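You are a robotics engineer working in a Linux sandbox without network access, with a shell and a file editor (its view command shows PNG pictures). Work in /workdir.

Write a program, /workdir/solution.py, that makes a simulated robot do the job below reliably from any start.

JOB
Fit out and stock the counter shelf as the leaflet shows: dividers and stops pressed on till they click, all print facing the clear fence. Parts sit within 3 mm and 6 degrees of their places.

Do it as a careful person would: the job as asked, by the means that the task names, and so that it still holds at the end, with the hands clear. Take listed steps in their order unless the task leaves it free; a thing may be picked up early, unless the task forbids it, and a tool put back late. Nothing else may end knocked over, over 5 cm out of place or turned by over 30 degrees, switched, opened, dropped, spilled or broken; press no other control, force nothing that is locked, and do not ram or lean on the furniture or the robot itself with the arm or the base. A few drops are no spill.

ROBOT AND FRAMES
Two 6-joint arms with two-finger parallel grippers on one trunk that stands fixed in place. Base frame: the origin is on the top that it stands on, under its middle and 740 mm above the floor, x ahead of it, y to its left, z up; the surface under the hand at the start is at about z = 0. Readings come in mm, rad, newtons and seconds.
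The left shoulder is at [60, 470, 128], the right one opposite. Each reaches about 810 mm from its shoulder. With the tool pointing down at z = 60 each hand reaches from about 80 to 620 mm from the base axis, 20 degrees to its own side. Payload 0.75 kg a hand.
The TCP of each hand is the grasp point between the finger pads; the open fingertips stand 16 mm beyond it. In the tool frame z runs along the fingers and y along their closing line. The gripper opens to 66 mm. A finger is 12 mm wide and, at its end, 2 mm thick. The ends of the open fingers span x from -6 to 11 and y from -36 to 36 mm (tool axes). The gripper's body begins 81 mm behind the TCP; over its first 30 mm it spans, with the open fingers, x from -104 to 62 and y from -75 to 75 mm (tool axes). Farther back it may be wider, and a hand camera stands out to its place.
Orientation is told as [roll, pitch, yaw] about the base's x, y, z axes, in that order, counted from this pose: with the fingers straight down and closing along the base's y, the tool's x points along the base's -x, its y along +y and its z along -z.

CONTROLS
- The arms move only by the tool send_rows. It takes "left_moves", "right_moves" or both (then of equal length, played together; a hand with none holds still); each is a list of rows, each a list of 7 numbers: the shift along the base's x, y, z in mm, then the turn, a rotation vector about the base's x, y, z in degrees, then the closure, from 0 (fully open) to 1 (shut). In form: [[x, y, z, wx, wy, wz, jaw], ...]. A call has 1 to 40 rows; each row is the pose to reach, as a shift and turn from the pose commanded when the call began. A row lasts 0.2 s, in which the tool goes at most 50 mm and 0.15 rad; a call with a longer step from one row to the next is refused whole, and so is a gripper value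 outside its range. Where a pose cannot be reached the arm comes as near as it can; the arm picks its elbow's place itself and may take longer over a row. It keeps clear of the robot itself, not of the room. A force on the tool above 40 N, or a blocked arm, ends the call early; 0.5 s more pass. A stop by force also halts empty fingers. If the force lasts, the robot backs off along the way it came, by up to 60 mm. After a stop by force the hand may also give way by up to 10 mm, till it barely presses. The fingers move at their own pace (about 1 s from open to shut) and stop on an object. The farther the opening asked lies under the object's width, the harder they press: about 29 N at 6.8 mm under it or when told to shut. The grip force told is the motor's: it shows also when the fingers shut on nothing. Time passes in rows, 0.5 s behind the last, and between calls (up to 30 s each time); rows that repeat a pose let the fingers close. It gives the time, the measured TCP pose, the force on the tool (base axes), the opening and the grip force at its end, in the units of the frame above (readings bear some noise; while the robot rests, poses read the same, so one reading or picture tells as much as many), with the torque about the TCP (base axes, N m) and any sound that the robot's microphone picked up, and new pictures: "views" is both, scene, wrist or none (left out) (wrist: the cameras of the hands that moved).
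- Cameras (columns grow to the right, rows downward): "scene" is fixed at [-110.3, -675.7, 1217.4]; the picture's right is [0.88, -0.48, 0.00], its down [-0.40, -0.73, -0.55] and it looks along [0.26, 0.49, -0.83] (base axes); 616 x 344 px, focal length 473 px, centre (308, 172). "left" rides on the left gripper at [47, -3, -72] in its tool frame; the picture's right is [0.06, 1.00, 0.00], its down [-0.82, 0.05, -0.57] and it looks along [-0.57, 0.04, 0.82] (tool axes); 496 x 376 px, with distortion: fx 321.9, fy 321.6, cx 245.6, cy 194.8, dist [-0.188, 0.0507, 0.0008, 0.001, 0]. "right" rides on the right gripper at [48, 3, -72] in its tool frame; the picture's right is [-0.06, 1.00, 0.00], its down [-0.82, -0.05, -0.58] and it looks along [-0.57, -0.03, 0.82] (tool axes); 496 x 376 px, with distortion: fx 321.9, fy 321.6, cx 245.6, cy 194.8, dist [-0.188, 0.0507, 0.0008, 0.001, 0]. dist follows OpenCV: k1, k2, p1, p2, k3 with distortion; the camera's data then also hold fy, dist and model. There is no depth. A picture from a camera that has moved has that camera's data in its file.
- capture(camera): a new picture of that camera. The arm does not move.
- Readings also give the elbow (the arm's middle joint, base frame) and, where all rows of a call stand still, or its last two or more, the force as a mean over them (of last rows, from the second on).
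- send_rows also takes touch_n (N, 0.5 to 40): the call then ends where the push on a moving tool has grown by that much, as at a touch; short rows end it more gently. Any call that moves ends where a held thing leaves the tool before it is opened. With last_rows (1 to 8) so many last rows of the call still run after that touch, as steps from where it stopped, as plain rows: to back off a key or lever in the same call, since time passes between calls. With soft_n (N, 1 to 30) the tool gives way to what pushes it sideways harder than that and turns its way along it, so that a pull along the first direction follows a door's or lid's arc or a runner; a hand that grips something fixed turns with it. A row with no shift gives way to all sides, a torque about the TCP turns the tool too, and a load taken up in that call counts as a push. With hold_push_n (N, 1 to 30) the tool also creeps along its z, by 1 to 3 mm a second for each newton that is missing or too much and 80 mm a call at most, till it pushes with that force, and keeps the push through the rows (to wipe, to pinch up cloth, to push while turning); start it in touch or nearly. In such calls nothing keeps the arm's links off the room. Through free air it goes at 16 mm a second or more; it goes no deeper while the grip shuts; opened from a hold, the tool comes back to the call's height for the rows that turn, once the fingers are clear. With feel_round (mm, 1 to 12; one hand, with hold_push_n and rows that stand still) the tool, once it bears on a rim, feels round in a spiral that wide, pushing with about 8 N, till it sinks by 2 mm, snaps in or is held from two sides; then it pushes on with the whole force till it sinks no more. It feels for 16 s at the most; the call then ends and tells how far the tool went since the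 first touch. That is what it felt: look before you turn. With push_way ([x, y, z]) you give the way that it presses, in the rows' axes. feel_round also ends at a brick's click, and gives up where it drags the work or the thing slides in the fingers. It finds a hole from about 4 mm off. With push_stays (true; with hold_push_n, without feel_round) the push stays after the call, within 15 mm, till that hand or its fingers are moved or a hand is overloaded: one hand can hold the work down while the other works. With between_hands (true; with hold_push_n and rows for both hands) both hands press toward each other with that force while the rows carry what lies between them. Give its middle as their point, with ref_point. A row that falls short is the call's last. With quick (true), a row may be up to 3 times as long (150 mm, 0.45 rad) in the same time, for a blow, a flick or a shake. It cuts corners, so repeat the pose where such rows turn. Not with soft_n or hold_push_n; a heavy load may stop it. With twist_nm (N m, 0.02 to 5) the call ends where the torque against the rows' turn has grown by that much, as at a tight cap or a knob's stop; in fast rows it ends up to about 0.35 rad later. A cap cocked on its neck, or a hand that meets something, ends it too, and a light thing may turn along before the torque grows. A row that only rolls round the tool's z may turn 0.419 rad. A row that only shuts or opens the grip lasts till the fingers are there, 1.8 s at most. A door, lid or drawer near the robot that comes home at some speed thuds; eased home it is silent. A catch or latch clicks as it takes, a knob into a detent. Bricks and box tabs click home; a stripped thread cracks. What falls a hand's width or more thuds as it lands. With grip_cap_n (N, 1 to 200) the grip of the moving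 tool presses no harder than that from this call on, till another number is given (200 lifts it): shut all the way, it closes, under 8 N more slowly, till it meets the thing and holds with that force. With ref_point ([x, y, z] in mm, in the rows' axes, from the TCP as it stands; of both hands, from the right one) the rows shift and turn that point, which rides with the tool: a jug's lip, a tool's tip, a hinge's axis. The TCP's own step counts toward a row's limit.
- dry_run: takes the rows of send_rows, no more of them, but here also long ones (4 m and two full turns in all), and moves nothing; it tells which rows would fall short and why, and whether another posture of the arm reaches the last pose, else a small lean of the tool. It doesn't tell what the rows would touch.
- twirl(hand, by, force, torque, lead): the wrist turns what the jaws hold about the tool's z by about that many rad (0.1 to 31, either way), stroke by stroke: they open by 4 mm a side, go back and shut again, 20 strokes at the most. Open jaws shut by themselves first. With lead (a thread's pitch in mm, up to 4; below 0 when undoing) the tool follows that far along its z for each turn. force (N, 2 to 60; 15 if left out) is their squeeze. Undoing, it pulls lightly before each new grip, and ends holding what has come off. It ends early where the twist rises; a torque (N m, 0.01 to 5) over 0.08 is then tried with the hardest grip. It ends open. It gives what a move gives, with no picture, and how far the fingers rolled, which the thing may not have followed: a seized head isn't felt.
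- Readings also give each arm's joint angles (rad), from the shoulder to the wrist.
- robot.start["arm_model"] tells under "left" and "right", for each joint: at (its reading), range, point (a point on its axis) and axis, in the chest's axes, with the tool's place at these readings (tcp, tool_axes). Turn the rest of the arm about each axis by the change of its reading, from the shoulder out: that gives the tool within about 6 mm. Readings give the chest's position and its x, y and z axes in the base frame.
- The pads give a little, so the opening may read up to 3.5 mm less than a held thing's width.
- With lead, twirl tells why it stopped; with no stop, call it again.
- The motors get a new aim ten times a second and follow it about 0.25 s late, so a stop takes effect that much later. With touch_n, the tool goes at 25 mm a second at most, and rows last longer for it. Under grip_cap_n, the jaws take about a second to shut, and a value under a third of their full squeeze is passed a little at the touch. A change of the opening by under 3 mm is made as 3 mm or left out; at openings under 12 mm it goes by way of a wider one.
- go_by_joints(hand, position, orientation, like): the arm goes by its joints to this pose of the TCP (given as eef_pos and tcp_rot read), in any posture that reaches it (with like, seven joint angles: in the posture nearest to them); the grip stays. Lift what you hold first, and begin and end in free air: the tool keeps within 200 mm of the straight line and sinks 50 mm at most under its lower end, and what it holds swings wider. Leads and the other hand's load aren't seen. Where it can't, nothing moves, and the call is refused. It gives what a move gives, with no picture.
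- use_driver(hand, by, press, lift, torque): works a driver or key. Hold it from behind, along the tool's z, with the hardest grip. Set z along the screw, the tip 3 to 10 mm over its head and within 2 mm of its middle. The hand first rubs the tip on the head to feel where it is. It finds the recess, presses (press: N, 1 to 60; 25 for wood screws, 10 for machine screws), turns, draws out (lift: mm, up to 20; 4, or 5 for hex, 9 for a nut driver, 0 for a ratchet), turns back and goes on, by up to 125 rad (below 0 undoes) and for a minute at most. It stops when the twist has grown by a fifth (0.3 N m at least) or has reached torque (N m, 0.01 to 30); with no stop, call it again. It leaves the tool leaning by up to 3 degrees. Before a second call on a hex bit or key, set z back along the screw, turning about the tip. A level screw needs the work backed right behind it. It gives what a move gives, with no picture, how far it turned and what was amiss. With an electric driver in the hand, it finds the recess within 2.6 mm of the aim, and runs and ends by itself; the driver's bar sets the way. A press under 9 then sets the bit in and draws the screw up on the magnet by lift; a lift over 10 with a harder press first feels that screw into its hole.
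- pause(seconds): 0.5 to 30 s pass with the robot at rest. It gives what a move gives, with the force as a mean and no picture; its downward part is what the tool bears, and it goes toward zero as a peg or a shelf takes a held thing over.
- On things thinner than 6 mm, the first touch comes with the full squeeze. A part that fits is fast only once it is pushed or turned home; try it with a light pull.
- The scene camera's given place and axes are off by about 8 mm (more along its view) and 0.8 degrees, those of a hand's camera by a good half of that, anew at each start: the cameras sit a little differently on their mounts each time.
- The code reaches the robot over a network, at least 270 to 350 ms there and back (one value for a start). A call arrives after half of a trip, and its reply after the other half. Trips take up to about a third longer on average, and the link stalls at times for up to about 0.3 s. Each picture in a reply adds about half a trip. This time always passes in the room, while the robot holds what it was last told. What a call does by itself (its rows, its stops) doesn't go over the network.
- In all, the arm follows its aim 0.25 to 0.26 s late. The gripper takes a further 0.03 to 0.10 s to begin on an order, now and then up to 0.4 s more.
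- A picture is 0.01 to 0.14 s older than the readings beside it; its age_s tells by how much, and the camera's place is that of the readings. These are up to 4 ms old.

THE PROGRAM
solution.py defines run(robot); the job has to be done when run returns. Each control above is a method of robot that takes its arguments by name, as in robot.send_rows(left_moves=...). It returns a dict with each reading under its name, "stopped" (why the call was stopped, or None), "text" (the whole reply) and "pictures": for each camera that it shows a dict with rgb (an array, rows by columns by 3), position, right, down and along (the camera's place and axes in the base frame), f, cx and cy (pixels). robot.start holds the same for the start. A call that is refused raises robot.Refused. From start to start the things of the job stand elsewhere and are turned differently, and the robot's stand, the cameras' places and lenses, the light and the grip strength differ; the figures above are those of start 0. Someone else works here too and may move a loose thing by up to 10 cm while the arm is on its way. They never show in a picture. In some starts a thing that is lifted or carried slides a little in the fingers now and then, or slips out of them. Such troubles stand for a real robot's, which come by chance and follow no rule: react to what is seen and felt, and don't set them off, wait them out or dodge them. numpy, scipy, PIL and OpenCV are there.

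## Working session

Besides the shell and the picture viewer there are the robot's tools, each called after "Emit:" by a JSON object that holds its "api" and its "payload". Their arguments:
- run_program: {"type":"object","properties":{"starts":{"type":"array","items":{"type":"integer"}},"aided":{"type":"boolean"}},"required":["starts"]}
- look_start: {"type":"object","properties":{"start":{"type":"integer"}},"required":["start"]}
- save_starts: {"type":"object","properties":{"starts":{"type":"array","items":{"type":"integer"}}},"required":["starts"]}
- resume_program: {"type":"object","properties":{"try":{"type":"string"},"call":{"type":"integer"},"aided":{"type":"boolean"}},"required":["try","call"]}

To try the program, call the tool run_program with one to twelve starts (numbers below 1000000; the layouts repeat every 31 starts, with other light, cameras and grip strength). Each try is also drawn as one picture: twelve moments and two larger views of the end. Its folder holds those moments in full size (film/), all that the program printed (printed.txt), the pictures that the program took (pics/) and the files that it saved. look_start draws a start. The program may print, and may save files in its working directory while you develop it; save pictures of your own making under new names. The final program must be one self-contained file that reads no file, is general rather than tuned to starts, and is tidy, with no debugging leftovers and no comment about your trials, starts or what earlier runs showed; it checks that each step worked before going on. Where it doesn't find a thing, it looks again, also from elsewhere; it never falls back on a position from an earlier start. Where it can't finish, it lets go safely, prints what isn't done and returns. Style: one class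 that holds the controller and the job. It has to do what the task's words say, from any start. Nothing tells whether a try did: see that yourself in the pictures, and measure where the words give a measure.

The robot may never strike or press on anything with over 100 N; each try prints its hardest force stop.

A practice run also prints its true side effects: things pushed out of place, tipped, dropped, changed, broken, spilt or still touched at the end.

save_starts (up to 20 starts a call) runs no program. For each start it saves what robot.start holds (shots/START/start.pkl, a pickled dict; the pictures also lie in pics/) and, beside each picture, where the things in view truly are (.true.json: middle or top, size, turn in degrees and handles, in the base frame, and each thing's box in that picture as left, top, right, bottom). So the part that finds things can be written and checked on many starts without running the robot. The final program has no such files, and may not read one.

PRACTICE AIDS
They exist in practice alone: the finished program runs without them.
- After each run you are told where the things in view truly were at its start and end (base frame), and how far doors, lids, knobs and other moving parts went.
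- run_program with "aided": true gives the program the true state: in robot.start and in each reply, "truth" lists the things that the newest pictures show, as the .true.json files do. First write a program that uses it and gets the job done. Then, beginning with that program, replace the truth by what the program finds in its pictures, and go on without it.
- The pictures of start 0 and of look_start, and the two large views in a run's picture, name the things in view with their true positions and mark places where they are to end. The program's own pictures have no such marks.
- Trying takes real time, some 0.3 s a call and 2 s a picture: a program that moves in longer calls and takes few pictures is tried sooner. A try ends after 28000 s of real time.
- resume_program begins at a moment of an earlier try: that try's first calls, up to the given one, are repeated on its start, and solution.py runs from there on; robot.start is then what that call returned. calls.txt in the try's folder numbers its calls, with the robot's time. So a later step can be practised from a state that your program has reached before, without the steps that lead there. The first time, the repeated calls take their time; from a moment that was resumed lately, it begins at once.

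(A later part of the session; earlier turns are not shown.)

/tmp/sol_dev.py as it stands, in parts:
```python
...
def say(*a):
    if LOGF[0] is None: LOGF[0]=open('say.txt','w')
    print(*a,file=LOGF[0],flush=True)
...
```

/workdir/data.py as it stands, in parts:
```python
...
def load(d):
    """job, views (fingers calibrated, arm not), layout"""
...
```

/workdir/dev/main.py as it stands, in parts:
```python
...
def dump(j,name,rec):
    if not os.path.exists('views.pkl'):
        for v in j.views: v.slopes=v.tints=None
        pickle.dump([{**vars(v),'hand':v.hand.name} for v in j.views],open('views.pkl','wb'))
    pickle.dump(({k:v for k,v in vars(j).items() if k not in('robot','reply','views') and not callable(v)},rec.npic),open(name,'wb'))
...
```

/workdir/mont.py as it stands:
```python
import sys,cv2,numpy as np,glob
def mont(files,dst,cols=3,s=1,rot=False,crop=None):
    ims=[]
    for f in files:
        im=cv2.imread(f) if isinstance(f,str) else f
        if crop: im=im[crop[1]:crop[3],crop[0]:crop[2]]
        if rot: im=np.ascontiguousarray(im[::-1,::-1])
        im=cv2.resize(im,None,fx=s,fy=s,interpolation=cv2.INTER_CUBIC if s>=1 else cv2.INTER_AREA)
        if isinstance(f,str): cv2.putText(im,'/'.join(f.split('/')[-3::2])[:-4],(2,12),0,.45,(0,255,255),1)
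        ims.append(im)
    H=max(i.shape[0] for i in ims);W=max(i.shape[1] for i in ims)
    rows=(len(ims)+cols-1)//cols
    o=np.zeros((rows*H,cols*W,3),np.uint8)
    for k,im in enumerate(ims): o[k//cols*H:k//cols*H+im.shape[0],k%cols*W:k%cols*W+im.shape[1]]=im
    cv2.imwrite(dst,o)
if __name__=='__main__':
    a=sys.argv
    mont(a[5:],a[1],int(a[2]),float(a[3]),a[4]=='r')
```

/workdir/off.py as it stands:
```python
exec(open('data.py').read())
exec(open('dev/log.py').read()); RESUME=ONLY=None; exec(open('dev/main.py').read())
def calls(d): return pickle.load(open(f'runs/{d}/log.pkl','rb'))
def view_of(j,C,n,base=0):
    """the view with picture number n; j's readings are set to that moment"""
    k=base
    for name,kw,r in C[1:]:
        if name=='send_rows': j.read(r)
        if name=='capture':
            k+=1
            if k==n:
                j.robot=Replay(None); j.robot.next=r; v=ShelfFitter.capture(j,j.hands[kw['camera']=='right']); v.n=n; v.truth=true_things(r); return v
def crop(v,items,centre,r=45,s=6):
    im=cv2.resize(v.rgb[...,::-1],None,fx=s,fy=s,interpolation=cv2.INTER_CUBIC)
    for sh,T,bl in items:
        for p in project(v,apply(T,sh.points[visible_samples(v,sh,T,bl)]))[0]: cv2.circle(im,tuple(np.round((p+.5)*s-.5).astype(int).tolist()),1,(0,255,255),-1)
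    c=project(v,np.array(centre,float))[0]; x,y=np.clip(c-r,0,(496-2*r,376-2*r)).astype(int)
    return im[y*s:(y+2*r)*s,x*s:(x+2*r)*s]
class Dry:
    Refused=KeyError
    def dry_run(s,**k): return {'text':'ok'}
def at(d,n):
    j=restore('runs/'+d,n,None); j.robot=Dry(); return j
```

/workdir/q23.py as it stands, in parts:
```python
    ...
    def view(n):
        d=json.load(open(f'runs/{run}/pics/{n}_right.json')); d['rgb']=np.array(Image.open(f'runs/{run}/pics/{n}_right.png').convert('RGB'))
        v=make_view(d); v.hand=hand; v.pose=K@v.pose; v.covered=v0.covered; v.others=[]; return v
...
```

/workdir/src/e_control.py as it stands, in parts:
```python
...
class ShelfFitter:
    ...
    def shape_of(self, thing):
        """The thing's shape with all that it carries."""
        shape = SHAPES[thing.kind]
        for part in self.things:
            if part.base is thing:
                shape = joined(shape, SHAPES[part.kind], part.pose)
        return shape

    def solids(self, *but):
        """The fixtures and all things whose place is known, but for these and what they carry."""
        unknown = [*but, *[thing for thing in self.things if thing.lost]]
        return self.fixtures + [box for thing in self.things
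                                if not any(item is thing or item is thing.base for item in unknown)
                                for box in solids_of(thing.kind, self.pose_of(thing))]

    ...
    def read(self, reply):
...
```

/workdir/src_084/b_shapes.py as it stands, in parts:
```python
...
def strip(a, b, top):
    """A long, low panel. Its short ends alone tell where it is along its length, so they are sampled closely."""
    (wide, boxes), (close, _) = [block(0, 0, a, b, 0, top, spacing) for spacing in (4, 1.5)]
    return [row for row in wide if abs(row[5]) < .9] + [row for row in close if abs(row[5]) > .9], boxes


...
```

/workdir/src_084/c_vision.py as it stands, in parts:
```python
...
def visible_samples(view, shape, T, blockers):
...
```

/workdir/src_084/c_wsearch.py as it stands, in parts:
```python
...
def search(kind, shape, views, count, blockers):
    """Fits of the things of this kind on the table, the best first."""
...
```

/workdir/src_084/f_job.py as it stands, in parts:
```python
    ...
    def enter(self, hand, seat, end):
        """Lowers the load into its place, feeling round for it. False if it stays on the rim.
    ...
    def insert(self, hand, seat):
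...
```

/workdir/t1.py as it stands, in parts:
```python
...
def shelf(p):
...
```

```bash
cd /workdir && ls dev; grep -n "pkl" -B12 -A6 dev/*.py | sed -n 1,90p | cut -c1-220
```

```text
cal.py
drop.py
grip.py
held263.py
log.py
lose.py
main.py
opt.py
probe.py
survey.py
tip.py
x1.py
x2.py
x3.py
x4.py
x5.py
x6.py
dev/grip.py-4-        t=time.time(); say(j.survey(),time.time()-t,j.shelf.pose[:3,3],heading(j.shelf.pose))
dev/grip.py-5-        j.fixtures=j.fixtures+UNSEEN_TABLE[:1]
dev/grip.py-6-        L,R=j.left,j.right
dev/grip.py-7-        for op in (66,14):
dev/grip.py-8-          j.set_opening(L,op); j.send(L,[L.aim]*4)
dev/grip.py-9-          for yaw in (0,-45,-90,-135,-180,90):
dev/grip.py-10-            say(j.travel(L,tool_pose((330,110,230),yaw)))
dev/grip.py-11-            if op==66 and yaw==0: say(j.travel(R,looking_pose(R,(330,110,315),290,88,5)))
dev/grip.py-12-            v=j.capture(R); v.hand=None; out.append((v,j.tool(L),op))
dev/grip.py-13-        for yaw in (0,-90):
dev/grip.py-14-            say(j.travel(L,tool_pose((330,120,300),-90,-85)@about('z',yaw)))
dev/grip.py-15-            v=j.capture(R); v.hand=None; out.append((v,j.tool(L),op))
dev/grip.py:16:    finally: rec.save(); pickle.dump(out,open('grip.pkl','wb'))
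--
dev/held263.py-1-_restore=restore
dev/held263.py-2-def restore(d,n,robot):
dev/held263.py-3-    j=_restore(d,n,robot); hand=j.hands[0]
dev/held263.py-4-    thing=min((t for t in j.things if t.kind=='stop'),key=lambda t:norm(t.pose[:2,3]-(431,255)))
dev/held263.py-5-    hand.grasp=ALL_GRASPS['stop'][1][0]; thing.trail=[thing.pose]
dev/held263.py:6:    G=pickle.load(open('/workdir/G263.pkl','rb'))
dev/held263.py-7-    j.carry(hand,thing,G); hand.jaw=1.0; j.hands[1].jaw=1-j.hands[1].opening/FULL_OPENING
dev/held263.py-8-    for h in j.hands: h.aim=h.q.copy()
dev/held263.py-9-    return j
--
dev/log.py-1-import pickle, time
dev/log.py-2-np.set_printoptions(precision=1,suppress=True,linewidth=200)
dev/log.py-3-class Rec:
dev/log.py-4-    """records all calls and replies"""
dev/log.py-5-    def __init__(s,robot):
dev/log.py-6-        s.r=robot; s.start=robot.start; s.Refused=robot.Refused; s.calls=[('start',{},robot.start)]; s.truth={}; s.npic=0
dev/log.py-7-    def __getattr__(s,name):
dev/log.py-8-        f=getattr(s.r,name)
dev/log.py-9-        def g(**kw):
dev/log.py-10-            r=f(**kw); s.calls.append((name,kw,r)); s.npic+=len(r.get('pictures') or {}); return r
dev/log.py-11-        return g
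dev/log.py:12:    def save(s): pickle.dump(s.calls,open('log.pkl','wb'))
dev/log.py-13-def true_things(r):
dev/log.py-14-    t=r.get('truth') or []
dev/log.py-15-    return t if isinstance(t,list) else t['things']
dev/log.py-16-LOGF=[None]
dev/log.py-17-def say(*a):
dev/log.py-18-    if LOGF[0] is None: LOGF[0]=open('say.txt','w')
dev/log.py-19-    print(*a,file=LOGF[0],flush=True)
dev/log.py:20:def save_state(j,name='state.pkl'):
dev/log.py-21-    for v in j.views: v.slopes=v.tints=None
dev/log.py-22-    pickle.dump({k:v for k,v in vars(j).items() if k not in('robot','reply')},open(name,'wb'))
dev/log.py-23-def load_state(path,robot):
dev/log.py-24-    j=ShelfFitter.__new__(ShelfFitter); vars(j).update(pickle.load(open(path,'rb'))); j.robot=robot; j.read(robot.start); return j
dev/log.py-25-KIND={'counter shelf':'shelf','front fence':'fence','header board':'header','dish bar pack':'green','freshener pack':'blue','rose soap pack':'red','lane divider':'divider','back stop':'stop','panel holder':
dev/log.py-26-def true_pose(t):
--
dev/main.py-50-        im=view.__dict__.setdefault('im',view.rgb[...,::-1].copy())
dev/main.py-51-        for p in project(view,apply(f.pose,shape.points[visible_samples(view,shape,f.pose,bl)]))[0]: cv2.circle(im,tuple(np.round(p).astype(int).tolist()),0,(0,255,255) if r else (0,0,255),-1)
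dev/main.py-52-        cv2.imwrite(f'v{view.n}.jpg',im,[1,92]); return r
dev/main.py-53-    j.refit=refit
dev/main.py-54-    snd=j.send
dev/main.py-55-    def send(hand,aims,**o):
dev/main.py-56-        r=snd(hand,aims,**o); x=j.reply
dev/main.py-57-        if not r or x.get('heard'): say('  '*depth[0]+'send',hand.name,r,x['stopped'],x.get('heard'),hand.force,'OOR' if 'out of reach' in x['text'] else '',f'#{len(rec.calls)-1+rec.base}')
dev/main.py-58-        return r
dev/main.py-59-    j.send=send
dev/main.py-60-    ms=j.measure
dev/main.py-61-    def measure(hand,w):
dev/main.py:62:        dump(j,f'm{rec.npic+1}.pkl',rec) if KEEP else 0
dev/main.py-63-        ms(hand,w); th=hand.held; rel=inverse(j.shelf.pose)@j.pose_of(th); s=''
dev/main.py-64-        s=truth_of(th)
dev/main.py-65-        W=w; w=W[-1] if W else None
dev/main.py-66-        for w in W:
dev/main.py-67-            im=w.rgb[...,::-1].copy()
dev/main.py-68-            for it in (th,j.shelf):
--
dev/main.py-84-                if hand.held and VERBOSE:
dev/main.py-85-                    rel=inverse(j.shelf.pose)@j.pose_of(hand.held); seat=min(PLACES[hand.held.kind],key=lambda s:abs(s[0,3]-rel[0,3])); d=rel[:3,3]-seat[:3,3]
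dev/main.py-86-                    if norm(d)<32: say('  '*depth[0]+n,a[1:] if n=='press' else len(rec.calls)-n0,d,f'yaw {(heading(rel)-heading(seat)+90)%180-90:.2f} F',hand.force)
dev/main.py-87-                return r
dev/main.py-88-            setattr(j,n,g)
dev/main.py-89-        mk(n)
dev/main.py-90-    pe=print_evidence
dev/main.py-91-    def pe_(views,kind,T,bl):
dev/main.py-92-        r=pe(views,kind,T,bl); say('  '*depth[0]+f'print {kind} {r:.2f}'); return r
dev/main.py-93-    globals()['print_evidence']=pe_
dev/main.py-94-    hn=hunt
dev/main.py-95-    def hunt_(kind,shape,views,spot,known,solids):
dev/main.py:96:        t1=time.time(); name=f'hunt{views[0].n}.pkl'
dev/main.py-97-        pickle.dump((kind,shape,[Record(**{**vars(v),'slopes':None,'tints':None,'im':None,'hand':Record(table=v.hand.table)}) for v in views],spot,known,solids),open(name,'wb'))
dev/main.py-98-        fits=hn(kind,shape,views,spot,known,solids)
dev/main.py-99-        say('  '*depth[0]+'hunt',name,kind,spot,f'{time.time()-t1:.0f}s',[(apply(f.pose,SHAPES[kind].middle).round().tolist(),int(np.degrees(np.arccos(min(1,f.pose[2,2])))),round(f.score,2),f.count) for f 
dev/main.py-100-        return fits
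dev/main.py-101-    globals()['hunt']=hunt_
dev/main.py-102-    adv=j.advance
```

```bash
cd /workdir && ls runs/084_start275 | grep -E "13[6-9]|14[0-9]|15[01]" | tr '\n' ' '; sed -n 60,76p dev/main.py | cut -c1-250
```

```text
m136.pkl m138.pkl m140.pkl m142.pkl m144.pkl m146.pkl m148.pkl m149.pkl m151.pkl state149.pkl v136.jpg v137.jpg v138.jpg v139.jpg v140.jpg v141.jpg v142.jpg v143.jpg v144.jpg v145.jpg v146.jpg v147.jpg v148.jpg v149.jpg v150.jpg v151.jpg     ms=j.measure
    def measure(hand,w):
        dump(j,f'm{rec.npic+1}.pkl',rec) if KEEP else 0
        ms(hand,w); th=hand.held; rel=inverse(j.shelf.pose)@j.pose_of(th); s=''
        s=truth_of(th)
        W=w; w=W[-1] if W else None
        for w in W:
            im=w.rgb[...,::-1].copy()
            for it in (th,j.shelf):
                sh=j.shape_of(it); Tt=j.pose_of(it)
                for p in project(w,apply(Tt,sh.points[visible_samples(w,sh,Tt,j.solids(it))]))[0]: cv2.circle(im,tuple(np.round(p).astype(int).tolist()),0,(0,255,255),-1)
            cv2.imwrite(f'v{w.n}.jpg',im,[1,92])
        say('  '*depth[0]+'measure',fmt(w) if w else None,apply(rel,SHAPES[th.kind].middle),np.degrees(turn_vector(rel)),s)
    j.measure=measure
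    lp=j.look_at_panel
    def look_at_panel(hand):
        lp(hand); th=hand.held
```

```bash
cd /workdir && D=runs/084_start275; python3 mont.py m.png 3 1.15 n $D/v137.jpg $D/v141.jpg $D/v143.jpg $D/v138.jpg $D/v142.jpg $D/v144.jpg $D/v150.jpg $D/v151.jpg $D/v149.jpg
```

```text
(no output)
```

View /workdir/m.png

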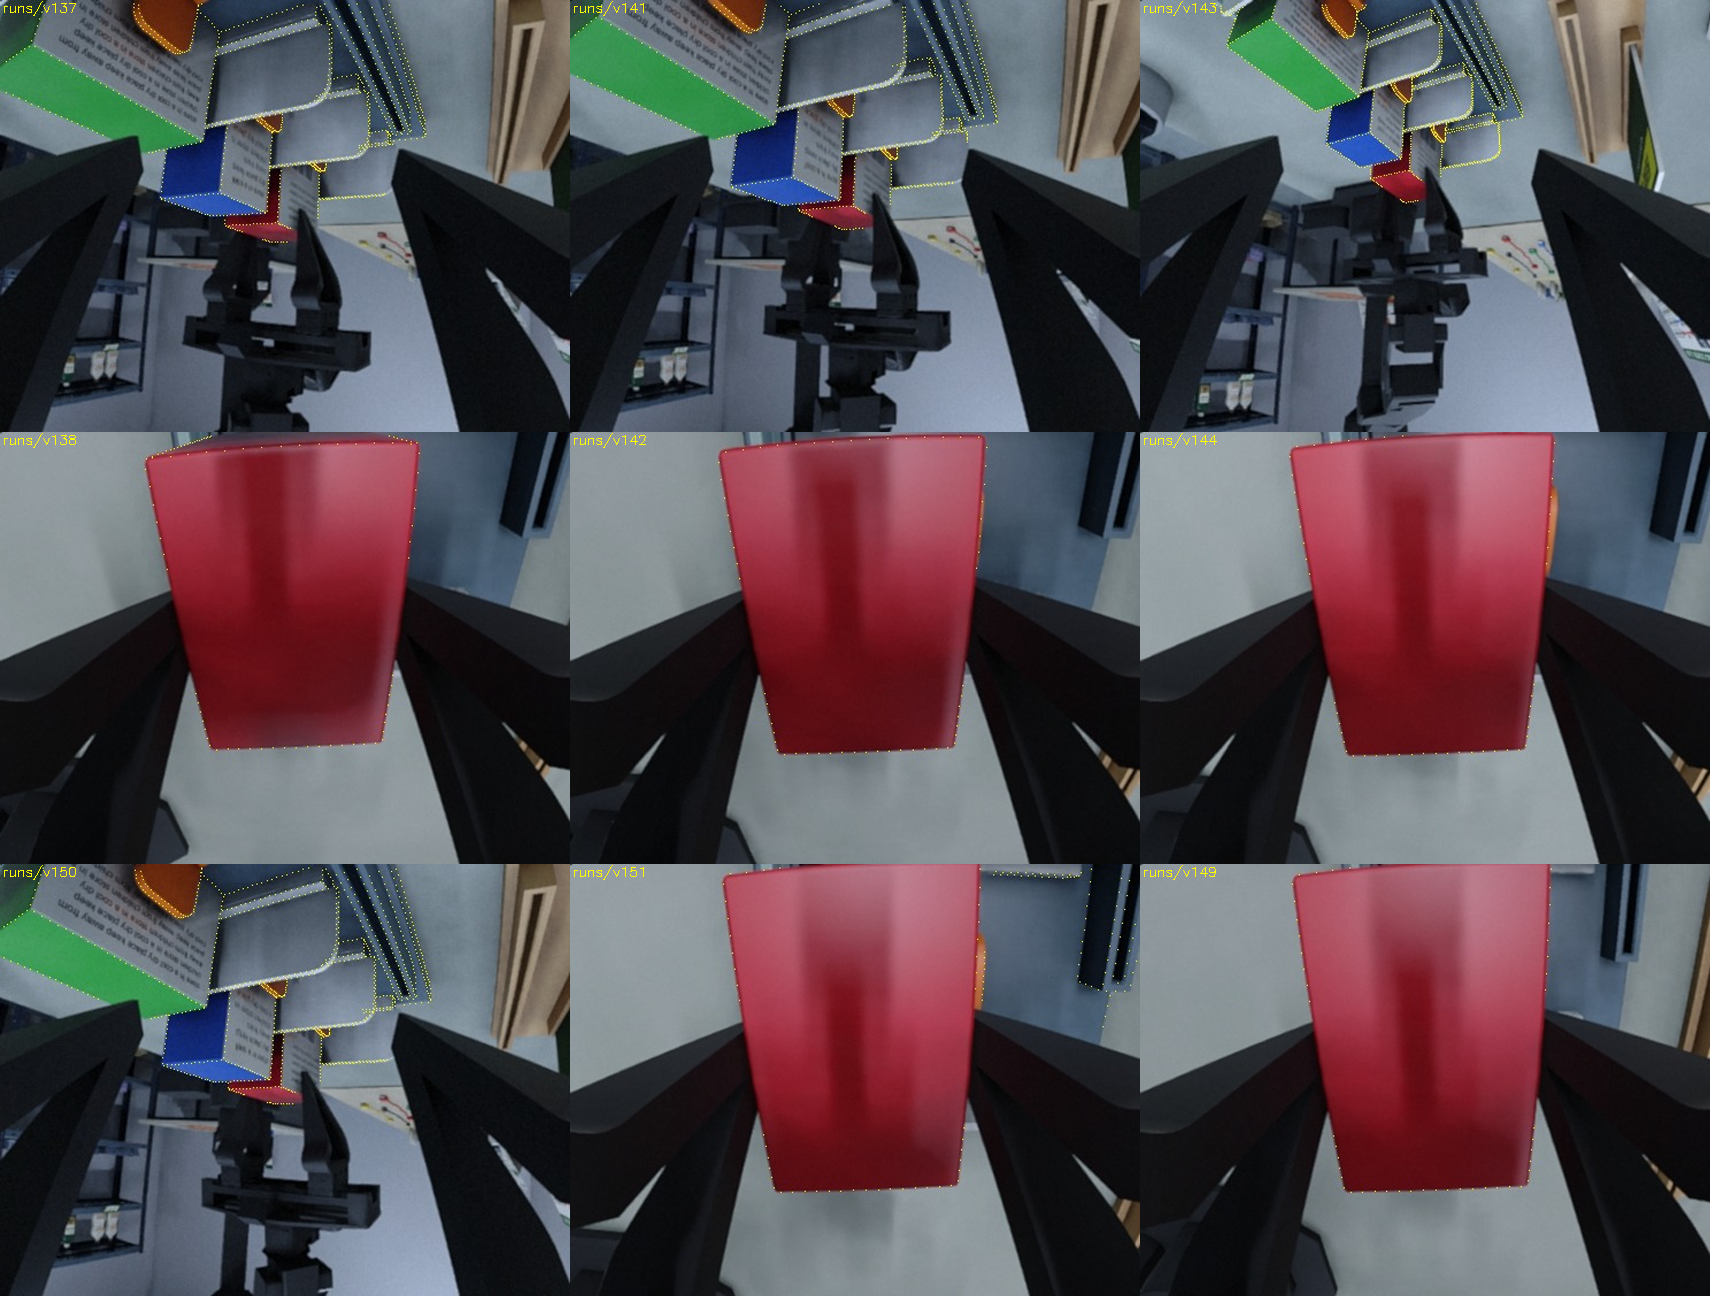

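```bash
cd /workdir && cat > st1.py <<'E'
import glob,re,collections,numpy as np
C=collections.defaultdict(collections.Counter); bad=[]; n=0
for f in sorted(glob.glob('runs/0[6-8]*_start*/say.txt')):
    L=open(f).read().split('\n'); kind=None; k=0; n+=1; errs=[]
    def flush():
        if kind and k:
            C[kind][k]+=1
            if k>2 and kind in('red','blue','green'): bad.append((f.split('/')[1],kind,k,errs))
    for l in L:
        if l.startswith('== '):
            flush(); kind=l.split()[1]; k=0; errs=[]
        m=re.search(r'refit (red|blue|green) v\d+',l)
        if m and kind in('red','blue','green'): kind=m.group(1)
        if l.strip().startswith('enter('): k+=1
        m=re.search(r'^  measure view\d+ \[([^\]]*)\].*true \[([^\]]*)\]',l)
        if m: errs.append(round(float(m.group(1).split()[0])-float(m.group(2).split()[0])))
    flush()
print(n)
for k,c in C.items(): print(k,sorted(c.items()))
for b in bad: print(b)
E
python3 st1.py; grep -n "def expect" -A12 src/*.py | cut -c1-170; sed -n 1,60p src/b_shapes.py | cut -c1-170
```

```text
92
stop [(1, 213), (2, 8), (3, 1)]
divider [(1, 261), (2, 8), (3, 1), (6, 3)]
fence [(1, 57), (2, 6), (3, 1)]
green [(1, 51), (5, 1)]
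red [(1, 88), (2, 5), (3, 3), (6, 2)]
header [(1, 42), (2, 7), (3, 5), (4, 2)]
blue [(1, 50), (2, 3)]
('060_start191', 'red', 3, [0, -1, 0])
('073_start219', 'green', 5, [0, 1, 0, 1, 1])
('073_start222', 'red', 6, [-4, 0, 0, 1, 0, 0])
('077_start242', 'red', 3, [-3, -5, 0])
('084_start272', 'red', 3, [0, 0, 0])
('084_start275', 'red', 6, [-2, -4, -6, -6, -6, -4])
src/e_control.py:396:    def expect(self, view, thing):
src/e_control.py-397-        """Corrects the pose of a thing that stands on the table, or of what it stands in; else that is lost."""
src/e_control.py-398-        whole = thing.base if thing.base is self.holder or thing.home else thing
src/e_control.py-399-        spread = PANEL_EDGE_ON if whole.kind in PANELS else spread_at(whole.kind, self.pose_of(whole))
src/e_control.py-400-        if not self.refit([view], whole, spread, 24 if whole is self.holder else 8):
src/e_control.py-401-            self.lose(whole)
src/e_control.py-402-        require(not whole.lost, f'the {whole.kind} is not where it was')
src/e_control.py-403-        if whole is self.holder and SHAPES[thing.kind].colour:
src/e_control.py-404-            self.refit([view], thing, IN_SLOT, 12)


# ---------------------------------------------------------------- shapes
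# A shape holds its boxes and samples of its edges. Each sample is a row: point, tangent, the
# normals of its two faces, the way to its brighter side (zero if unknown) and a weight.

UP = np.array([0, 0, 1.0])
NOWHERE = np.zeros(3)


def edge(a, b, normals, spacing, bright=NOWHERE, weight=1.0):
    a, b = np.array(a, float), np.array(b, float)
    count = max(1, round(norm(b - a) / spacing))
    return [np.r_[a + (b - a) * (k + .5) / count, (b - a) / norm(b - a), normals[0], normals[1], bright, weight]
            for k in range(count)]


def rectangle(x, y, a, b, z):
    return [(x - a, y - b, z), (x + a, y - b, z), (x + a, y + b, z), (x - a, y + b, z)]


def loft(rings, spacing, weights=1.0, lit=None):
    """Edges of the convex solid through rings of corners; lit is its 'cap' or 'band' if that is bright."""
    rings = np.array(rings, float)
    count, corners = rings.shape[:2]
    weights = np.broadcast_to(weights, count)

    def normal(*face):
        v = np.cross(face, np.roll(face, -1, 0)).sum(0)
        return v / norm(v) * np.sign(v @ (np.mean(face, 0) - rings.mean((0, 1))))

    faces = [[normal(*rings[0])] * corners]
    faces += [[normal(a[k - 1], a[k], b[k], b[k - 1]) for k in range(corners)] for a, b in zip(rings, rings[1:])]
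    faces += [[normal(*rings[-1])] * corners]
    rows = []
    for r, k in itertools.product(range(count), range(corners)):
        below, above, bright = faces[r][k], faces[r + 1][k], NOWHERE
        if lit == 'cap' and r == count - 1:
            bright = -below * (1, 1, 0)
        if lit == 'band' and max(below[2], above[2]) > .7:
            bright = -below if r == 0 else -above
        rows += edge(rings[r, k - 1], rings[r, k], (below, above), spacing, bright, weights[r])
        if r < count - 1:
            beside = faces[r + 1][(k + 1) % corners]
            if above @ beside < .5 and norm(rings[r + 1, k] - rings[r, k]) > 2.7:
                rows += edge(rings[r, k], rings[r + 1, k], (above, beside), spacing, NOWHERE, weights[r])
    return rows


def block(x, y, a, b, z0, z1, spacing, weights=1.0):
    rows = loft([rectangle(x, y, a, b, z0), rectangle(x, y, a, b, z1)], spacing, weights)
    return rows, [((x - a, y - b, z0), (x + a, y + b, z1))]


def strip(a, b, top):
    """A long, low panel. Its short ends alone tell where it is along its length, so they are sampled closely."""
    (wide, boxes), (close, _) = [block(0, 0, a, b, 0, top, spacing) for spacing in (4, 1.5)]
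    return [row for row in wide if abs(row[5]) < .9] + [row for row in close if abs(row[5]) > .9], boxes
```

```bash
cd /workdir && grep -l "m{\|m\*.pkl\|/m[0-9]" *.py | head; ls -t *.py | head -20; sed -n 1,49p dev/main.py | cut -c1-260
```

```text
q5.py
q8.py
solution.py
z6.py
st1.py
solution.py
q23.py
q22.py
q21.py
q20.py
final_081.py
q19.py
final_076.py
q18.py
q17.py
q16.py
q15.py
q14.py
t50.py
e1.py
q13.py
q12.py
q11.py
top.py
import traceback, os, functools
def fmt(a):
    if isinstance(a,Record):
        if hasattr(a,'arm'): return a.name
        if hasattr(a,'kind'): return a.kind
        if hasattr(a,'rgb'): return f'view{getattr(a,"n","")}'
        if hasattr(a,'tips'): return f'g(x{a.tips[0]:.0f} c{a.cost:.1f})'
        if hasattr(a,'first'): return f'way({a.cost:.1f} '+' > '.join(h.hand.name+fmt(h.grasp) for h in (a.first,a.last) if h)+(' meet' if a.last and a.last.hand is not a.first.hand else '')+(' spot'+fmt(a.spot) if a.spot is not None else '')+')'
        return '?'
    if isinstance(a,np.ndarray): return str(a[:3,3].round().astype(int)) if a.shape==(4,4) else ''
    if callable(a) or isinstance(a,(list,tuple)): return ''
    return str(a)
def instrument(j,rec,stop_at=None):
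    depth=[0]; t0=time.time()
    def truth_of(th):
        T=true_things(rec.calls[-1][2]); S=[t for t in T if t['name']=='counter shelf']; P=[t for t in T if KIND.get(t['name'])==th.kind]
        if not S or not P: return ''
        c=apply(j.pose_of(th),SHAPES[th.kind].middle); t=min(P,key=lambda t:norm(c-t['centre']))
        return f'true {apply(inverse(true_pose(S[0])),t["centre"])} yaw {(t["yaw"]-S[0]["yaw"]+180)%360-180:.0f} tilt {t.get("tilt")}'
    def wrap(name,before=True):
        f=getattr(j,name)
        def g(*a,**k):
            if before: say('  '*depth[0]+f'{name}('+' '.join(map(fmt,a))+f') #{len(rec.calls)-1+rec.base} t{j.reply["t"]:.0f} r{time.time()-t0:.0f}')
            depth[0]+=1
            try: r=f(*a,**k)
            except RuntimeError as e:
                if not hasattr(e,'told'): e.told=1; say('  '*depth[0]+'TROUBLE',e)
                raise
            finally: depth[0]-=1
            x=''
            if name=='register': x=f' {last[0].score:.2f}/{last[0].count}'
            if name=='sits_right': x=f' {(inverse(j.shelf.pose)@j.pose_of(a[0])-a[1])[:3,3]} '+truth_of(a[0])
            if not before or (r is not None): say('  '*depth[0]+f'{name}('+('' if before else ' '.join(map(fmt,a)))+') -> '+fmt(r)+x)
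            return r
        setattr(j,name,g)
    for n in ('survey','pick_up','hand_over','set_down','slide_shelf','nudge','insert','recover','search_again','read_print','review','put_down'): wrap(n)
    for n in ('plan','enter','push_home','sits_right','register'): wrap(n,False)
    cap=j.capture
    def capture(hand):
        v=cap(hand); v.n=rec.npic; v.truth=true_things(rec.calls[-1][2]); return v
    j.capture=capture
    last=[None]; bf=best_fit
    allf=[]
    def best_fit_(*a,**k): last[0]=bf(*a,**k); allf.append(last[0]); return last[0]
    globals()['best_fit']=best_fit_
    rf=j.refit
    def refit(views,thing,spread,tries=8,least=LEAST_SCORE):
        view=views[0]; T=j.pose_of(thing); shape=j.shape_of(thing); bl=j.solids(thing); del allf[:]; r=rf(views,thing,spread,tries,least); f=max(allf,key=lambda f:f.score); alt=' alt'+str([round(float(x.score),2) for x in allf]) if allf[1:] else ''; d=differen
        if VERBOSE or not r: say('  '*depth[0]+f'refit {thing.kind} v{view.n}{view.hand.name[0]} {f.score:.2f}/{f.count}',d[:3],np.degrees(d[3:]),alt+('' if r else 'FAILED'))
```

```bash
cd /workdir && cat z6.py | cut -c1-240; echo ------; cat q8.py | cut -c1-240; echo -----; cat base.py; grep -n "def dump" -A22 dev/main.py | cut -c1-220; grep -n "^ON_TABLE\|^NEAR_GUESS\|^IN_HAND\|^FREE\|^WIDE\|^TRUE_VIEW\|^LEAST_SCORE\|^GOOD" src/*.py
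```

```text
# collect witness measures of panels: state, own view, witness view, truth
exec(open('off.py').read())
import re,glob
cases=[]
for d in sorted(glob.glob('runs/035*')+glob.glob('runs/041*')):
    L=open(d+'/say.txt').read().splitlines(); C=None; first=False; own=None
    for l in L:
        if l.startswith('insert('): k=0
        if m:=re.search(r'refit (fence|header) v(\d+)',l): own=(m[1],int(m[2]))
        elif m:=re.search(r'refit (stop|divider|green|blue|red) v',l): own=None
        if own and (m:=re.search(r'measure view(\d+)',l)):
            k+=1
            if k>3: continue
            C=C or calls(d[5:]); n=own[1]
            j=ShelfFitter.__new__(ShelfFitter); st,npic=pickle.load(open(f'{d}/m{n}.pkl','rb')); vars(j).update({'popped':False,**st}); j.views=[]
            w=view_of(j,C,int(m[1])); o=view_of(j,C,n); del j.robot,j.reply
            for t in j.things: vars(t).setdefault('trail',[])
            cases.append((d[5:],n,k,j,o,w))
pickle.dump(cases,open('panels.pkl','wb')); print(len(cases))
------
import sys,re
from off import *
# would the hold still be admitted at the second measure of each insert?
for d in sorted(sum([glob.glob(f'runs/{a}*') for a in sys.argv[1:]],[])):
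    L=open(d+'/say.txt').read().split('\n'); out=[]
    for i,l in enumerate(L):
        if l.startswith('insert'):
            blk=list(itertools.takewhile(lambda x:x.startswith(' '),L[i+1:]))
            ns=[int(m[1]) for x in blk if (m:=re.search(r'refit \w+ v(\d+)',x))]
            ms=sorted(n for n in set(ns) if os.path.exists(f'{d}/m{n}.pkl'))
            if len(ms)<2: continue
            j=ShelfFitter.__new__(ShelfFitter); vars(j).update(pickle.load(open(f'{d}/m{ms[1]}.pkl','rb'))[0]); j.robot=Dry()
            h=[h for h in j.hands if h.held][0]; th=h.held; rel=inverse(j.shelf.pose)@j.pose_of(th)
            seat=min((p@w for p in PLACES[th.kind] for w in EITHER_WAY),key=lambda T:norm(T[:3,:3]-rel[:3,:3])*100+norm(T[:2,3]-rel[:2,3]))
            T=j.over(h,seat,0); S=np.array(j.solids(th))
            q=natural_joints(h.arm,T)
            ok=bool(j.holds(th,[j.shelf.pose@seat],[h.grasp],HOLDS[th.kind].hover,[h],True))
            fails=sum('-> False' in x and ('enter' in x or 'push_home' in x) for x in blk)
            if not ok or fails>1: out.append(f'{th.kind}:{ok} fails{fails} fing{clearance(T@finger_solids(h.grasp.width+RELEASE),S):.1f} body{clearance(T@GRIPPER_BODY,S):.1f} q{q is not None and has_travel(h.arm,q,SPARE_TRAVEL)}')
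    print(d[5:],out,flush=True)
-----
import numpy as np, cv2, pickle, time
from scipy.spatial.transform import Rotation as Rot
np.set_printoptions(precision=1,suppress=True,linewidth=200)
R0=np.diag([-1.,1.,-1.])
def rv(v): return cv2.Rodrigues(np.asarray(v,float))[0]
def logR(R): return Rot.from_matrix(R).as_rotvec()
def Rx(a): return rv([np.radians(a),0,0])
def Ry(a): return rv([0,np.radians(a),0])
def Rz(a): return rv([0,0,np.radians(a)])
def TT(R=None,p=(0,0,0)):
    T=np.eye(4); T[:3,3]=p
    if R is not None: T[:3,:3]=R
    return T
def rpy(r,p,y): return Rz(y)@Ry(p)@Rx(r)@R0
IDX=[0,1,3,4,5,6]
class Arm:
    def __init__(s,m,chest):
        s.at=np.array(m['at'])[IDX]; s.rng=np.array(m['range'])[IDX]
        s.pt=np.array(m['point'])[IDX]+chest; s.ax=np.array(m['axis'])[IDX]; s.ax/=np.linalg.norm(s.ax,axis=1)[:,None]
        s.T=TT(Rot.from_matrix(np.array(m['tool_axes']).T).as_matrix(),np.array(m['tcp'])+chest)
    def fk(s,q,jac=False):
        M=np.eye(4); A=[];P=[]
        for i in range(6):
            A.append(M[:3,:3]@s.ax[i]);P.append(M[:3,:3]@s.pt[i]+M[:3,3])
            R=rv(s.ax[i]*(q[i]-s.at[i])); M=M@TT(R,s.pt[i]-R@s.pt[i])
        T=M@s.T
        if not jac: return T
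        A=np.array(A);P=np.array(P)
        return T,np.vstack([np.cross(A,T[:3,3]-P).T,A.T])
    def ik(s,T,q):
        q=np.array(q,float)
        for it in range(60):
            C,J=s.fk(q,True); e=np.r_[T[:3,3]-C[:3,3],200*logR(T[:3,:3]@C[:3,:3].T)]
            if np.abs(e).max()<.05: return q
            J[3:]*=200
            d=np.linalg.solve(J.T@J+25*np.eye(6),J.T@e); d*=min(1,.4/np.abs(d).max())
            q=np.clip(q+d,s.rng[:,0]+.03,s.rng[:,1]-.03)
        return None
class Ctl:
    def __init__(s,robot):
        s.r=robot; s.last=robot.start; s.cmd={}; s.jaw={'left':0.,'right':0.}; s.log=[]
        for h in ('left','right'): s.cmd[h]=s.pose(h)
        if 'arm_model' in robot.start:
            s.arm={h:Arm(robot.start['arm_model'][h],np.array([0,0,128.])) for h in s.cmd}
        s.log.append(('start','',robot.start))
    def q(s,h): return np.array(s.last[h+'_joint angles'])[IDX]
    def pose(s,h):
        return np.array(s.last[h+'_eef_pos'],float), Rot.from_euler('xyz',s.last[h+'_tcp_rot']).as_matrix()@R0
    def ok(s,h,p,R):
        p0,Ra=s.cmd[h]; q=s.q(h); w=logR(R@Ra.T)
        for k in np.linspace(.125,1,8):
            q=s.arm[h].ik(TT(rv(w*k)@Ra,p0+(np.array(p)-p0)*k),q)
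            if q is None or q[2]<.3: return False
        return True
    def move(s,h,p,R=None,jaw=None,step=40,rstep=0.13,hold=0,**kw):
        p0,Ra=s.cmd[h]; p=np.array(p,float)
        if R is None: R=Ra
        if jaw is not None: s.jaw[h]=jaw
        w=logR(R@Ra.T); d=p-p0
        n=int(max(1,np.ceil(np.linalg.norm(d)/step),np.ceil(np.linalg.norm(w)/rstep)))
        rows=[[*(d*k/n),*np.degrees(w*k/n),s.jaw[h]] for k in range(1,n+1)]
        rows+= [rows[-1]]*hold
        rows=[[float(x) for x in r] for r in rows]
        s.last=s.r.send_rows(**{h+'_moves':rows},**kw); s.cmd[h]=(p,R)
        if s.last['stopped'] or 'out of reach' in s.last['text']:
            print('!!',s.last['stopped'],s.last['text'].split('\n')[-1]); s.cmd[h]=s.pose(h)
        return s.last
    def snap(s,h,tag=''):
        r=s.r.capture(camera=h); r={**s.last,**r}; s.log.append((tag,h,r)); return r
    def save(s): pickle.dump(s.log,open('log.pkl','wb'))
CAM=TT(np.array([[0,1,0],[-.82,0,-.572],[-.572,0,.82]]).T,[47,0,-72])
def look(target,dist,az,el):
    """camera looks at the target from dist, heading az, el below the horizon; target lies 12 deg under the axis"""
    R=rpy(0,el-67,az)
    d=Rz(az)@np.array([np.cos(np.radians(el)),0,-np.sin(np.radians(el))])
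    return np.array(target)-d*dist-R@CAM[:3,3],R
107:def dump(j,name,rec):
108-    if not os.path.exists('views.pkl'):
109-        for v in j.views: v.slopes=v.tints=None
110-        pickle.dump([{**vars(v),'hand':v.hand.name} for v in j.views],open('views.pkl','wb'))
111-    pickle.dump(({k:v for k,v in vars(j).items() if k not in('robot','reply','views') and not callable(v)},rec.npic),open(name,'wb'))
112-def restore(d,n,robot):
113-    j=ShelfFitter.__new__(ShelfFitter); st,npic=pickle.load(open(f'{d}/state{n}.pkl','rb')); vars(j).update({'permitted':{},'attempt':None,'setbacks':[],'unslid':[],'popped':False,**st}); j.robot=robot
114-    for t in j.things: vars(t).setdefault('trail',[]); vars(t).setdefault('searches',0)
115-    j.views=[Record(**{**v,'hand':j.hands[v['hand']=='right']}) for v in pickle.load(open(f'{d}/views.pkl','rb'))]
116-    if robot is not None: robot.base=n; robot.npic=npic; j.read(robot.start)
117-    return j
118-def run(robot):
119-    rec=Rec(robot); rec.base=0
120-    try:
121-        if RESUME: j=restore('/workdir/runs/'+RESUME[0],RESUME[1],rec); j.survey=lambda:None
122-        else: j=ShelfFitter(rec)
123-        instrument(j,rec)
124-        if ONLY: STEPS[:]=[s for s in STEPS if s[0] in ONLY]
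125-        j.work()
126-        say('END',{k:len(j.free_seats(k)) for k in PLACES if j.free_seats(k)},len(rec.calls),rec.npic,j.reply['t'],__import__('resource').getrusage(0).ru_maxrss//1024,'MB')
127-    except Exception: say(traceback.format_exc()); print("CRASH")
128-    finally: rec.save()
src/a_geom.py:100:WIDEST_SWING = 1.333
src/d_plan.py:257:TRUE_VIEW = np.array([2.5, 2.5, 2.5, .008, .008, .008])
src/d_plan.py:258:IN_HAND = np.array([4, .4, 4, .012, .08, .012])
src/d_plan.py:263:ON_TABLE = np.array([7, 7, 2, .01, .01, .08])
src/d_plan.py:265:NEAR_GUESS = np.array([3, 3, 3, .03, .03, .03])
src/d_plan.py:266:LEAST_SCORE = .4
src/d_plan.py:267:GOOD_SCORE = .66
src/d_plan.py:271:FREE = (50, 50, 50, .3, .3, .3)
src/d_plan.py:272:WIDE = (24, 12, 6, 3, 2)
```

```bash
cd /workdir && cat off.py | cut -c1-220; ls -d runs/0[6-8]*/m*.pkl | cut -d/ -f2 | uniq -c | wc -l; grep -n "def capture" -A16 src/e_control.py; sed -n 255,273p src/d_plan.py; nproc; grep -n "def fit_shape" -A26 src/c_vision.py; grep -n "def put" -A8 src/e_control.py
```

```text
exec(open('data.py').read())
exec(open('dev/log.py').read()); RESUME=ONLY=None; exec(open('dev/main.py').read())
def calls(d): return pickle.load(open(f'runs/{d}/log.pkl','rb'))
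def view_of(j,C,n,base=0):
    """the view with picture number n; j's readings are set to that moment"""
    k=base
    for name,kw,r in C[1:]:
        if name=='send_rows': j.read(r)
        if name=='capture':
            k+=1
            if k==n:
                j.robot=Replay(None); j.robot.next=r; v=ShelfFitter.capture(j,j.hands[kw['camera']=='right']); v.n=n; v.truth=true_things(r); return v
def crop(v,items,centre,r=45,s=6):
    im=cv2.resize(v.rgb[...,::-1],None,fx=s,fy=s,interpolation=cv2.INTER_CUBIC)
    for sh,T,bl in items:
        for p in project(v,apply(T,sh.points[visible_samples(v,sh,T,bl)]))[0]: cv2.circle(im,tuple(np.round((p+.5)*s-.5).astype(int).tolist()),1,(0,255,255),-1)
    c=project(v,np.array(centre,float))[0]; x,y=np.clip(c-r,0,(496-2*r,376-2*r)).astype(int)
    return im[y*s:(y+2*r)*s,x*s:(x+2*r)*s]
class Dry:
    Refused=KeyError
    def dry_run(s,**k): return {'text':'ok'}
def at(d,n):
    j=restore('runs/'+d,n,None); j.robot=Dry(); return j
89
160:    def capture(self, hand):
161-        view = make_view(self.robot.capture(camera=hand.name)['pictures'][hand.name])
162-        view.hand, view.q, view.others = hand, hand.q.copy(), self.solids_of_arm(self.other(hand))
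163-        view.pose = self.pose_of(hand) @ hand.camera
164-        view.covered = finger_cover(view, self.pose_of(hand), hand.opening)
165-        return view
166-
167-    def find_fingers(self, hand):
168-        """Measures where the open fingers stand before the hand's camera, by their outline alone."""
169-        view, T = self.capture(hand), self.pose_of(hand)
170-        view.rgb = np.maximum(view.rgb, np.uint8(min(1.5 * np.median(view.rgb[view.covered].max(1)), 70)))
171-        hand.sight.covered, view.covered = view.covered, np.zeros_like(view.covered)
172-        fit = best_fit([view], finger_edges(hand.opening), T, T, (7, 5, 9, .006, .006, .006), 30, WIDE)
173-        if fit.score > .7:
174-            hand.camera = inverse(fit.pose) @ T @ hand.camera
175-            hand.arm = corrected_arm(hand, hand.errors)
176-        return fit.score > .7
                                                      (50, 420), (32, 420))))
ROUGH_VIEW = np.array([12, 12, 10, .045, .045, .05])
TRUE_VIEW = np.array([2.5, 2.5, 2.5, .008, .008, .008])
IN_HAND = np.array([4, .4, 4, .012, .08, .012])
IN_OTHER_HAND = np.array([5, 5, 5, .05, .05, .05])
PANEL_IN_HAND = np.array([10, .6, 5, .02, .12, .012])
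PANEL_EDGE_ON = np.array([1, 5, 1, .05, .01, .05])
IN_SLOT = np.array([1, 5, 1, .003, .003, .02])
ON_TABLE = np.array([7, 7, 2, .01, .01, .08])
ON_SHELF = np.array([2.5, 2.5, .5, .01, .01, .04])
NEAR_GUESS = np.array([3, 3, 3, .03, .03, .03])
LEAST_SCORE = .4
GOOD_SCORE = .66
FINE = np.array([.5, .5, 1.5, .012, .012, .006])
FAIR = np.array([1.5, 1.5, 1.5, .03, .03, .025])
STANDING = np.array([.7, .7, 1.7, .03, .03, .015])
FREE = (50, 50, 50, .3, .3, .3)
WIDE = (24, 12, 6, 3, 2)

2
158:def fit_shape(views, shape, guess, frame, spread, reaches=(8, 4, 2), blockers=(), start=None):
159-    """Lays the shape's edges on those in the views.
160-
161-    spread tells how far the pose may lie from the guess, as shifts and turns in the given frame.
162-    The result holds the pose, the share of the visible edges that were found and their count.
163-    """
164-    T, prior = guess if start is None else start, np.diag(1 / np.array(spread, float) ** 2)
165-    result = Record(pose=T, score=0.0, count=0, information=prior)
166-    for reach in reaches:
167-        seen = [(view, edges) for view in views if (edges := edges_of(view, shape, T, reach, blockers))]
168-        if not seen:
169-            return result
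170-        for width in widths(reach):
171-            terms = [edge_terms(view, shape, T, edges, frame, width) for view, edges in seen]
172-            H, g, found, sought = map(sum, zip(*terms))
173-            T = twisted(frame, np.linalg.solve(H + prior, g - prior @ twist_in(frame, T, guess)), T)
174-        result = Record(pose=rigid(T), score=found / sought, count=sum(len(edges[0]) for _, edges in seen),
175-                        information=H + prior)
176-    return result
177-
178-
179-def fit_together(own, witnesses, bodies, frame, spread):
180-    """Refines the bodies (shape, pose, guess, spread, blockers) and the witnesses' poses, which have this spread."""
181-    movers = [*bodies, *witnesses]
182-    prior = np.diag(1 / np.ravel([body.spread for body in bodies] + [spread] * len(witnesses)) ** 2)
183-    blocks = np.eye(len(prior)).reshape(len(movers), 6, -1)
184-    for view in witnesses:
36:    def put(self, thing, T, base):
37-        thing.base, thing.pose = base, rigid(inverse(self.pose_of(base)) @ T)
38-
39-    def lose(self, thing):
40-        self.put(thing, self.pose_of(thing), None)
41-        thing.lost, thing.home, thing.searches, thing.trail = True, False, 0, [thing.pose, *thing.trail[:1]]
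42-
43-    def shape_of(self, thing):
44-        """The thing's shape with all that it carries."""
```

```bash
cd /workdir && cat > st2.py <<'E'
exec(open('off.py').read())
import re,glob
cases=[]
for d in sorted(glob.glob('runs/0[6-8]*_start*')):
    if not os.path.exists(d+'/say.txt') or not os.path.exists(d+'/log.pkl'): continue
    L=open(d+'/say.txt').read().splitlines(); C=None; own=None; k=0
    for l in L:
        if l.startswith('insert('): k=0
        if m:=re.search(r'refit (green|blue|red) v(\d+)',l): own=(m[1],int(m[2]))
        elif m:=re.search(r'refit (stop|divider|fence|header) v',l): own=None
        if own and (m:=re.search(r'^  measure view(\d+) \[([^\]]*)\]',l)):
            k+=1; n=own[1]
            if not os.path.exists(f'{d}/m{n}.pkl'): continue
            C=C or calls(d[5:])
            if sum(c[0]=='capture' for c in C)<n or not os.path.exists(d+'/state0.pkl') and int(re.search(r'#(\d+)',open(d+'/say.txt').read())[1])>5: continue
            j=ShelfFitter.__new__(ShelfFitter); st,npic=pickle.load(open(f'{d}/m{n}.pkl','rb')); vars(j).update({'popped':False,**st}); j.views=[]
            try:
                w=view_of(j,C,int(m[1])); o=view_of(j,C,n); del j.robot,j.reply
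            except Exception as e: print(d,e); continue
            if not o.truth: continue
            cnt=len(visible_samples(o,j.shape_of(j.shelf),j.shelf.pose,j.solids(j.shelf)))
            if cnt<=80: cases.append((d[5:],n,k,j,o,w,cnt,m[2]))
pickle.dump(cases,open('packs.pkl','wb')); print(len(cases))
print([(c[0][:3]+c[0][9:],c[4].hand.held.kind[0],c[2],c[6]) for c in cases])
E
time python3 st2.py
```

```text
47
[('060184', 'r', 1, 74), ('060185', 'g', 1, 57), ('060186', 'r', 1, 61), ('060190', 'g', 1, 57), ('060190', 'r', 1, 51), ('060194', 'r', 1, 75), ('065205', 'r', 1, 74), ('0681', 'r', 1, 75), ('0682', 'g', 1, 60), ('0684', 'g', 1, 58), ('0684', 'r', 1, 65), ('0694', 'r', 1, 65), ('073216', 'g', 1, 54), ('073216', 'r', 1, 70), ('073216', 'r', 2, 69), ('073219', 'g', 1, 63), ('073219', 'g', 2, 60), ('073219', 'g', 3, 70), ('073219', 'r', 2, 64), ('073219', 'r', 1, 69), ('073223', 'g', 1, 53), ('073223', 'r', 1, 67), ('073225', 'r', 1, 48), ('075234', 'g', 1, 72), ('075234', 'r', 1, 59), ('075236', 'r', 1, 50), ('075237', 'r', 1, 71), ('077242', 'r', 1, 56), ('077242', 'r', 2, 54), ('077242', 'g', 1, 67), ('077243', 'g', 1, 62), ('077243', 'r', 1, 71), ('077253', 'r', 1, 52), ('077254', 'g', 1, 63), ('084268', 'r', 1, 57), ('084270', 'g', 1, 60), ('084271', 'r', 1, 59), ('084272', 'r', 1, 44), ('084273', 'r', 1, 65), ('084274', 'g', 1, 60), ('084274', 'r', 1, 74), ('084275', 'r', 1, 48), ('084275', 'r', 2, 41), ('084275', 'r', 3, 50), ('084275', 'r', 4, 51), ('084275', 'r', 5, 73), ('084275', 'r', 6, 79)]
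real	1m10.121s
user	1m7.529s
sys	0m2.036s
```

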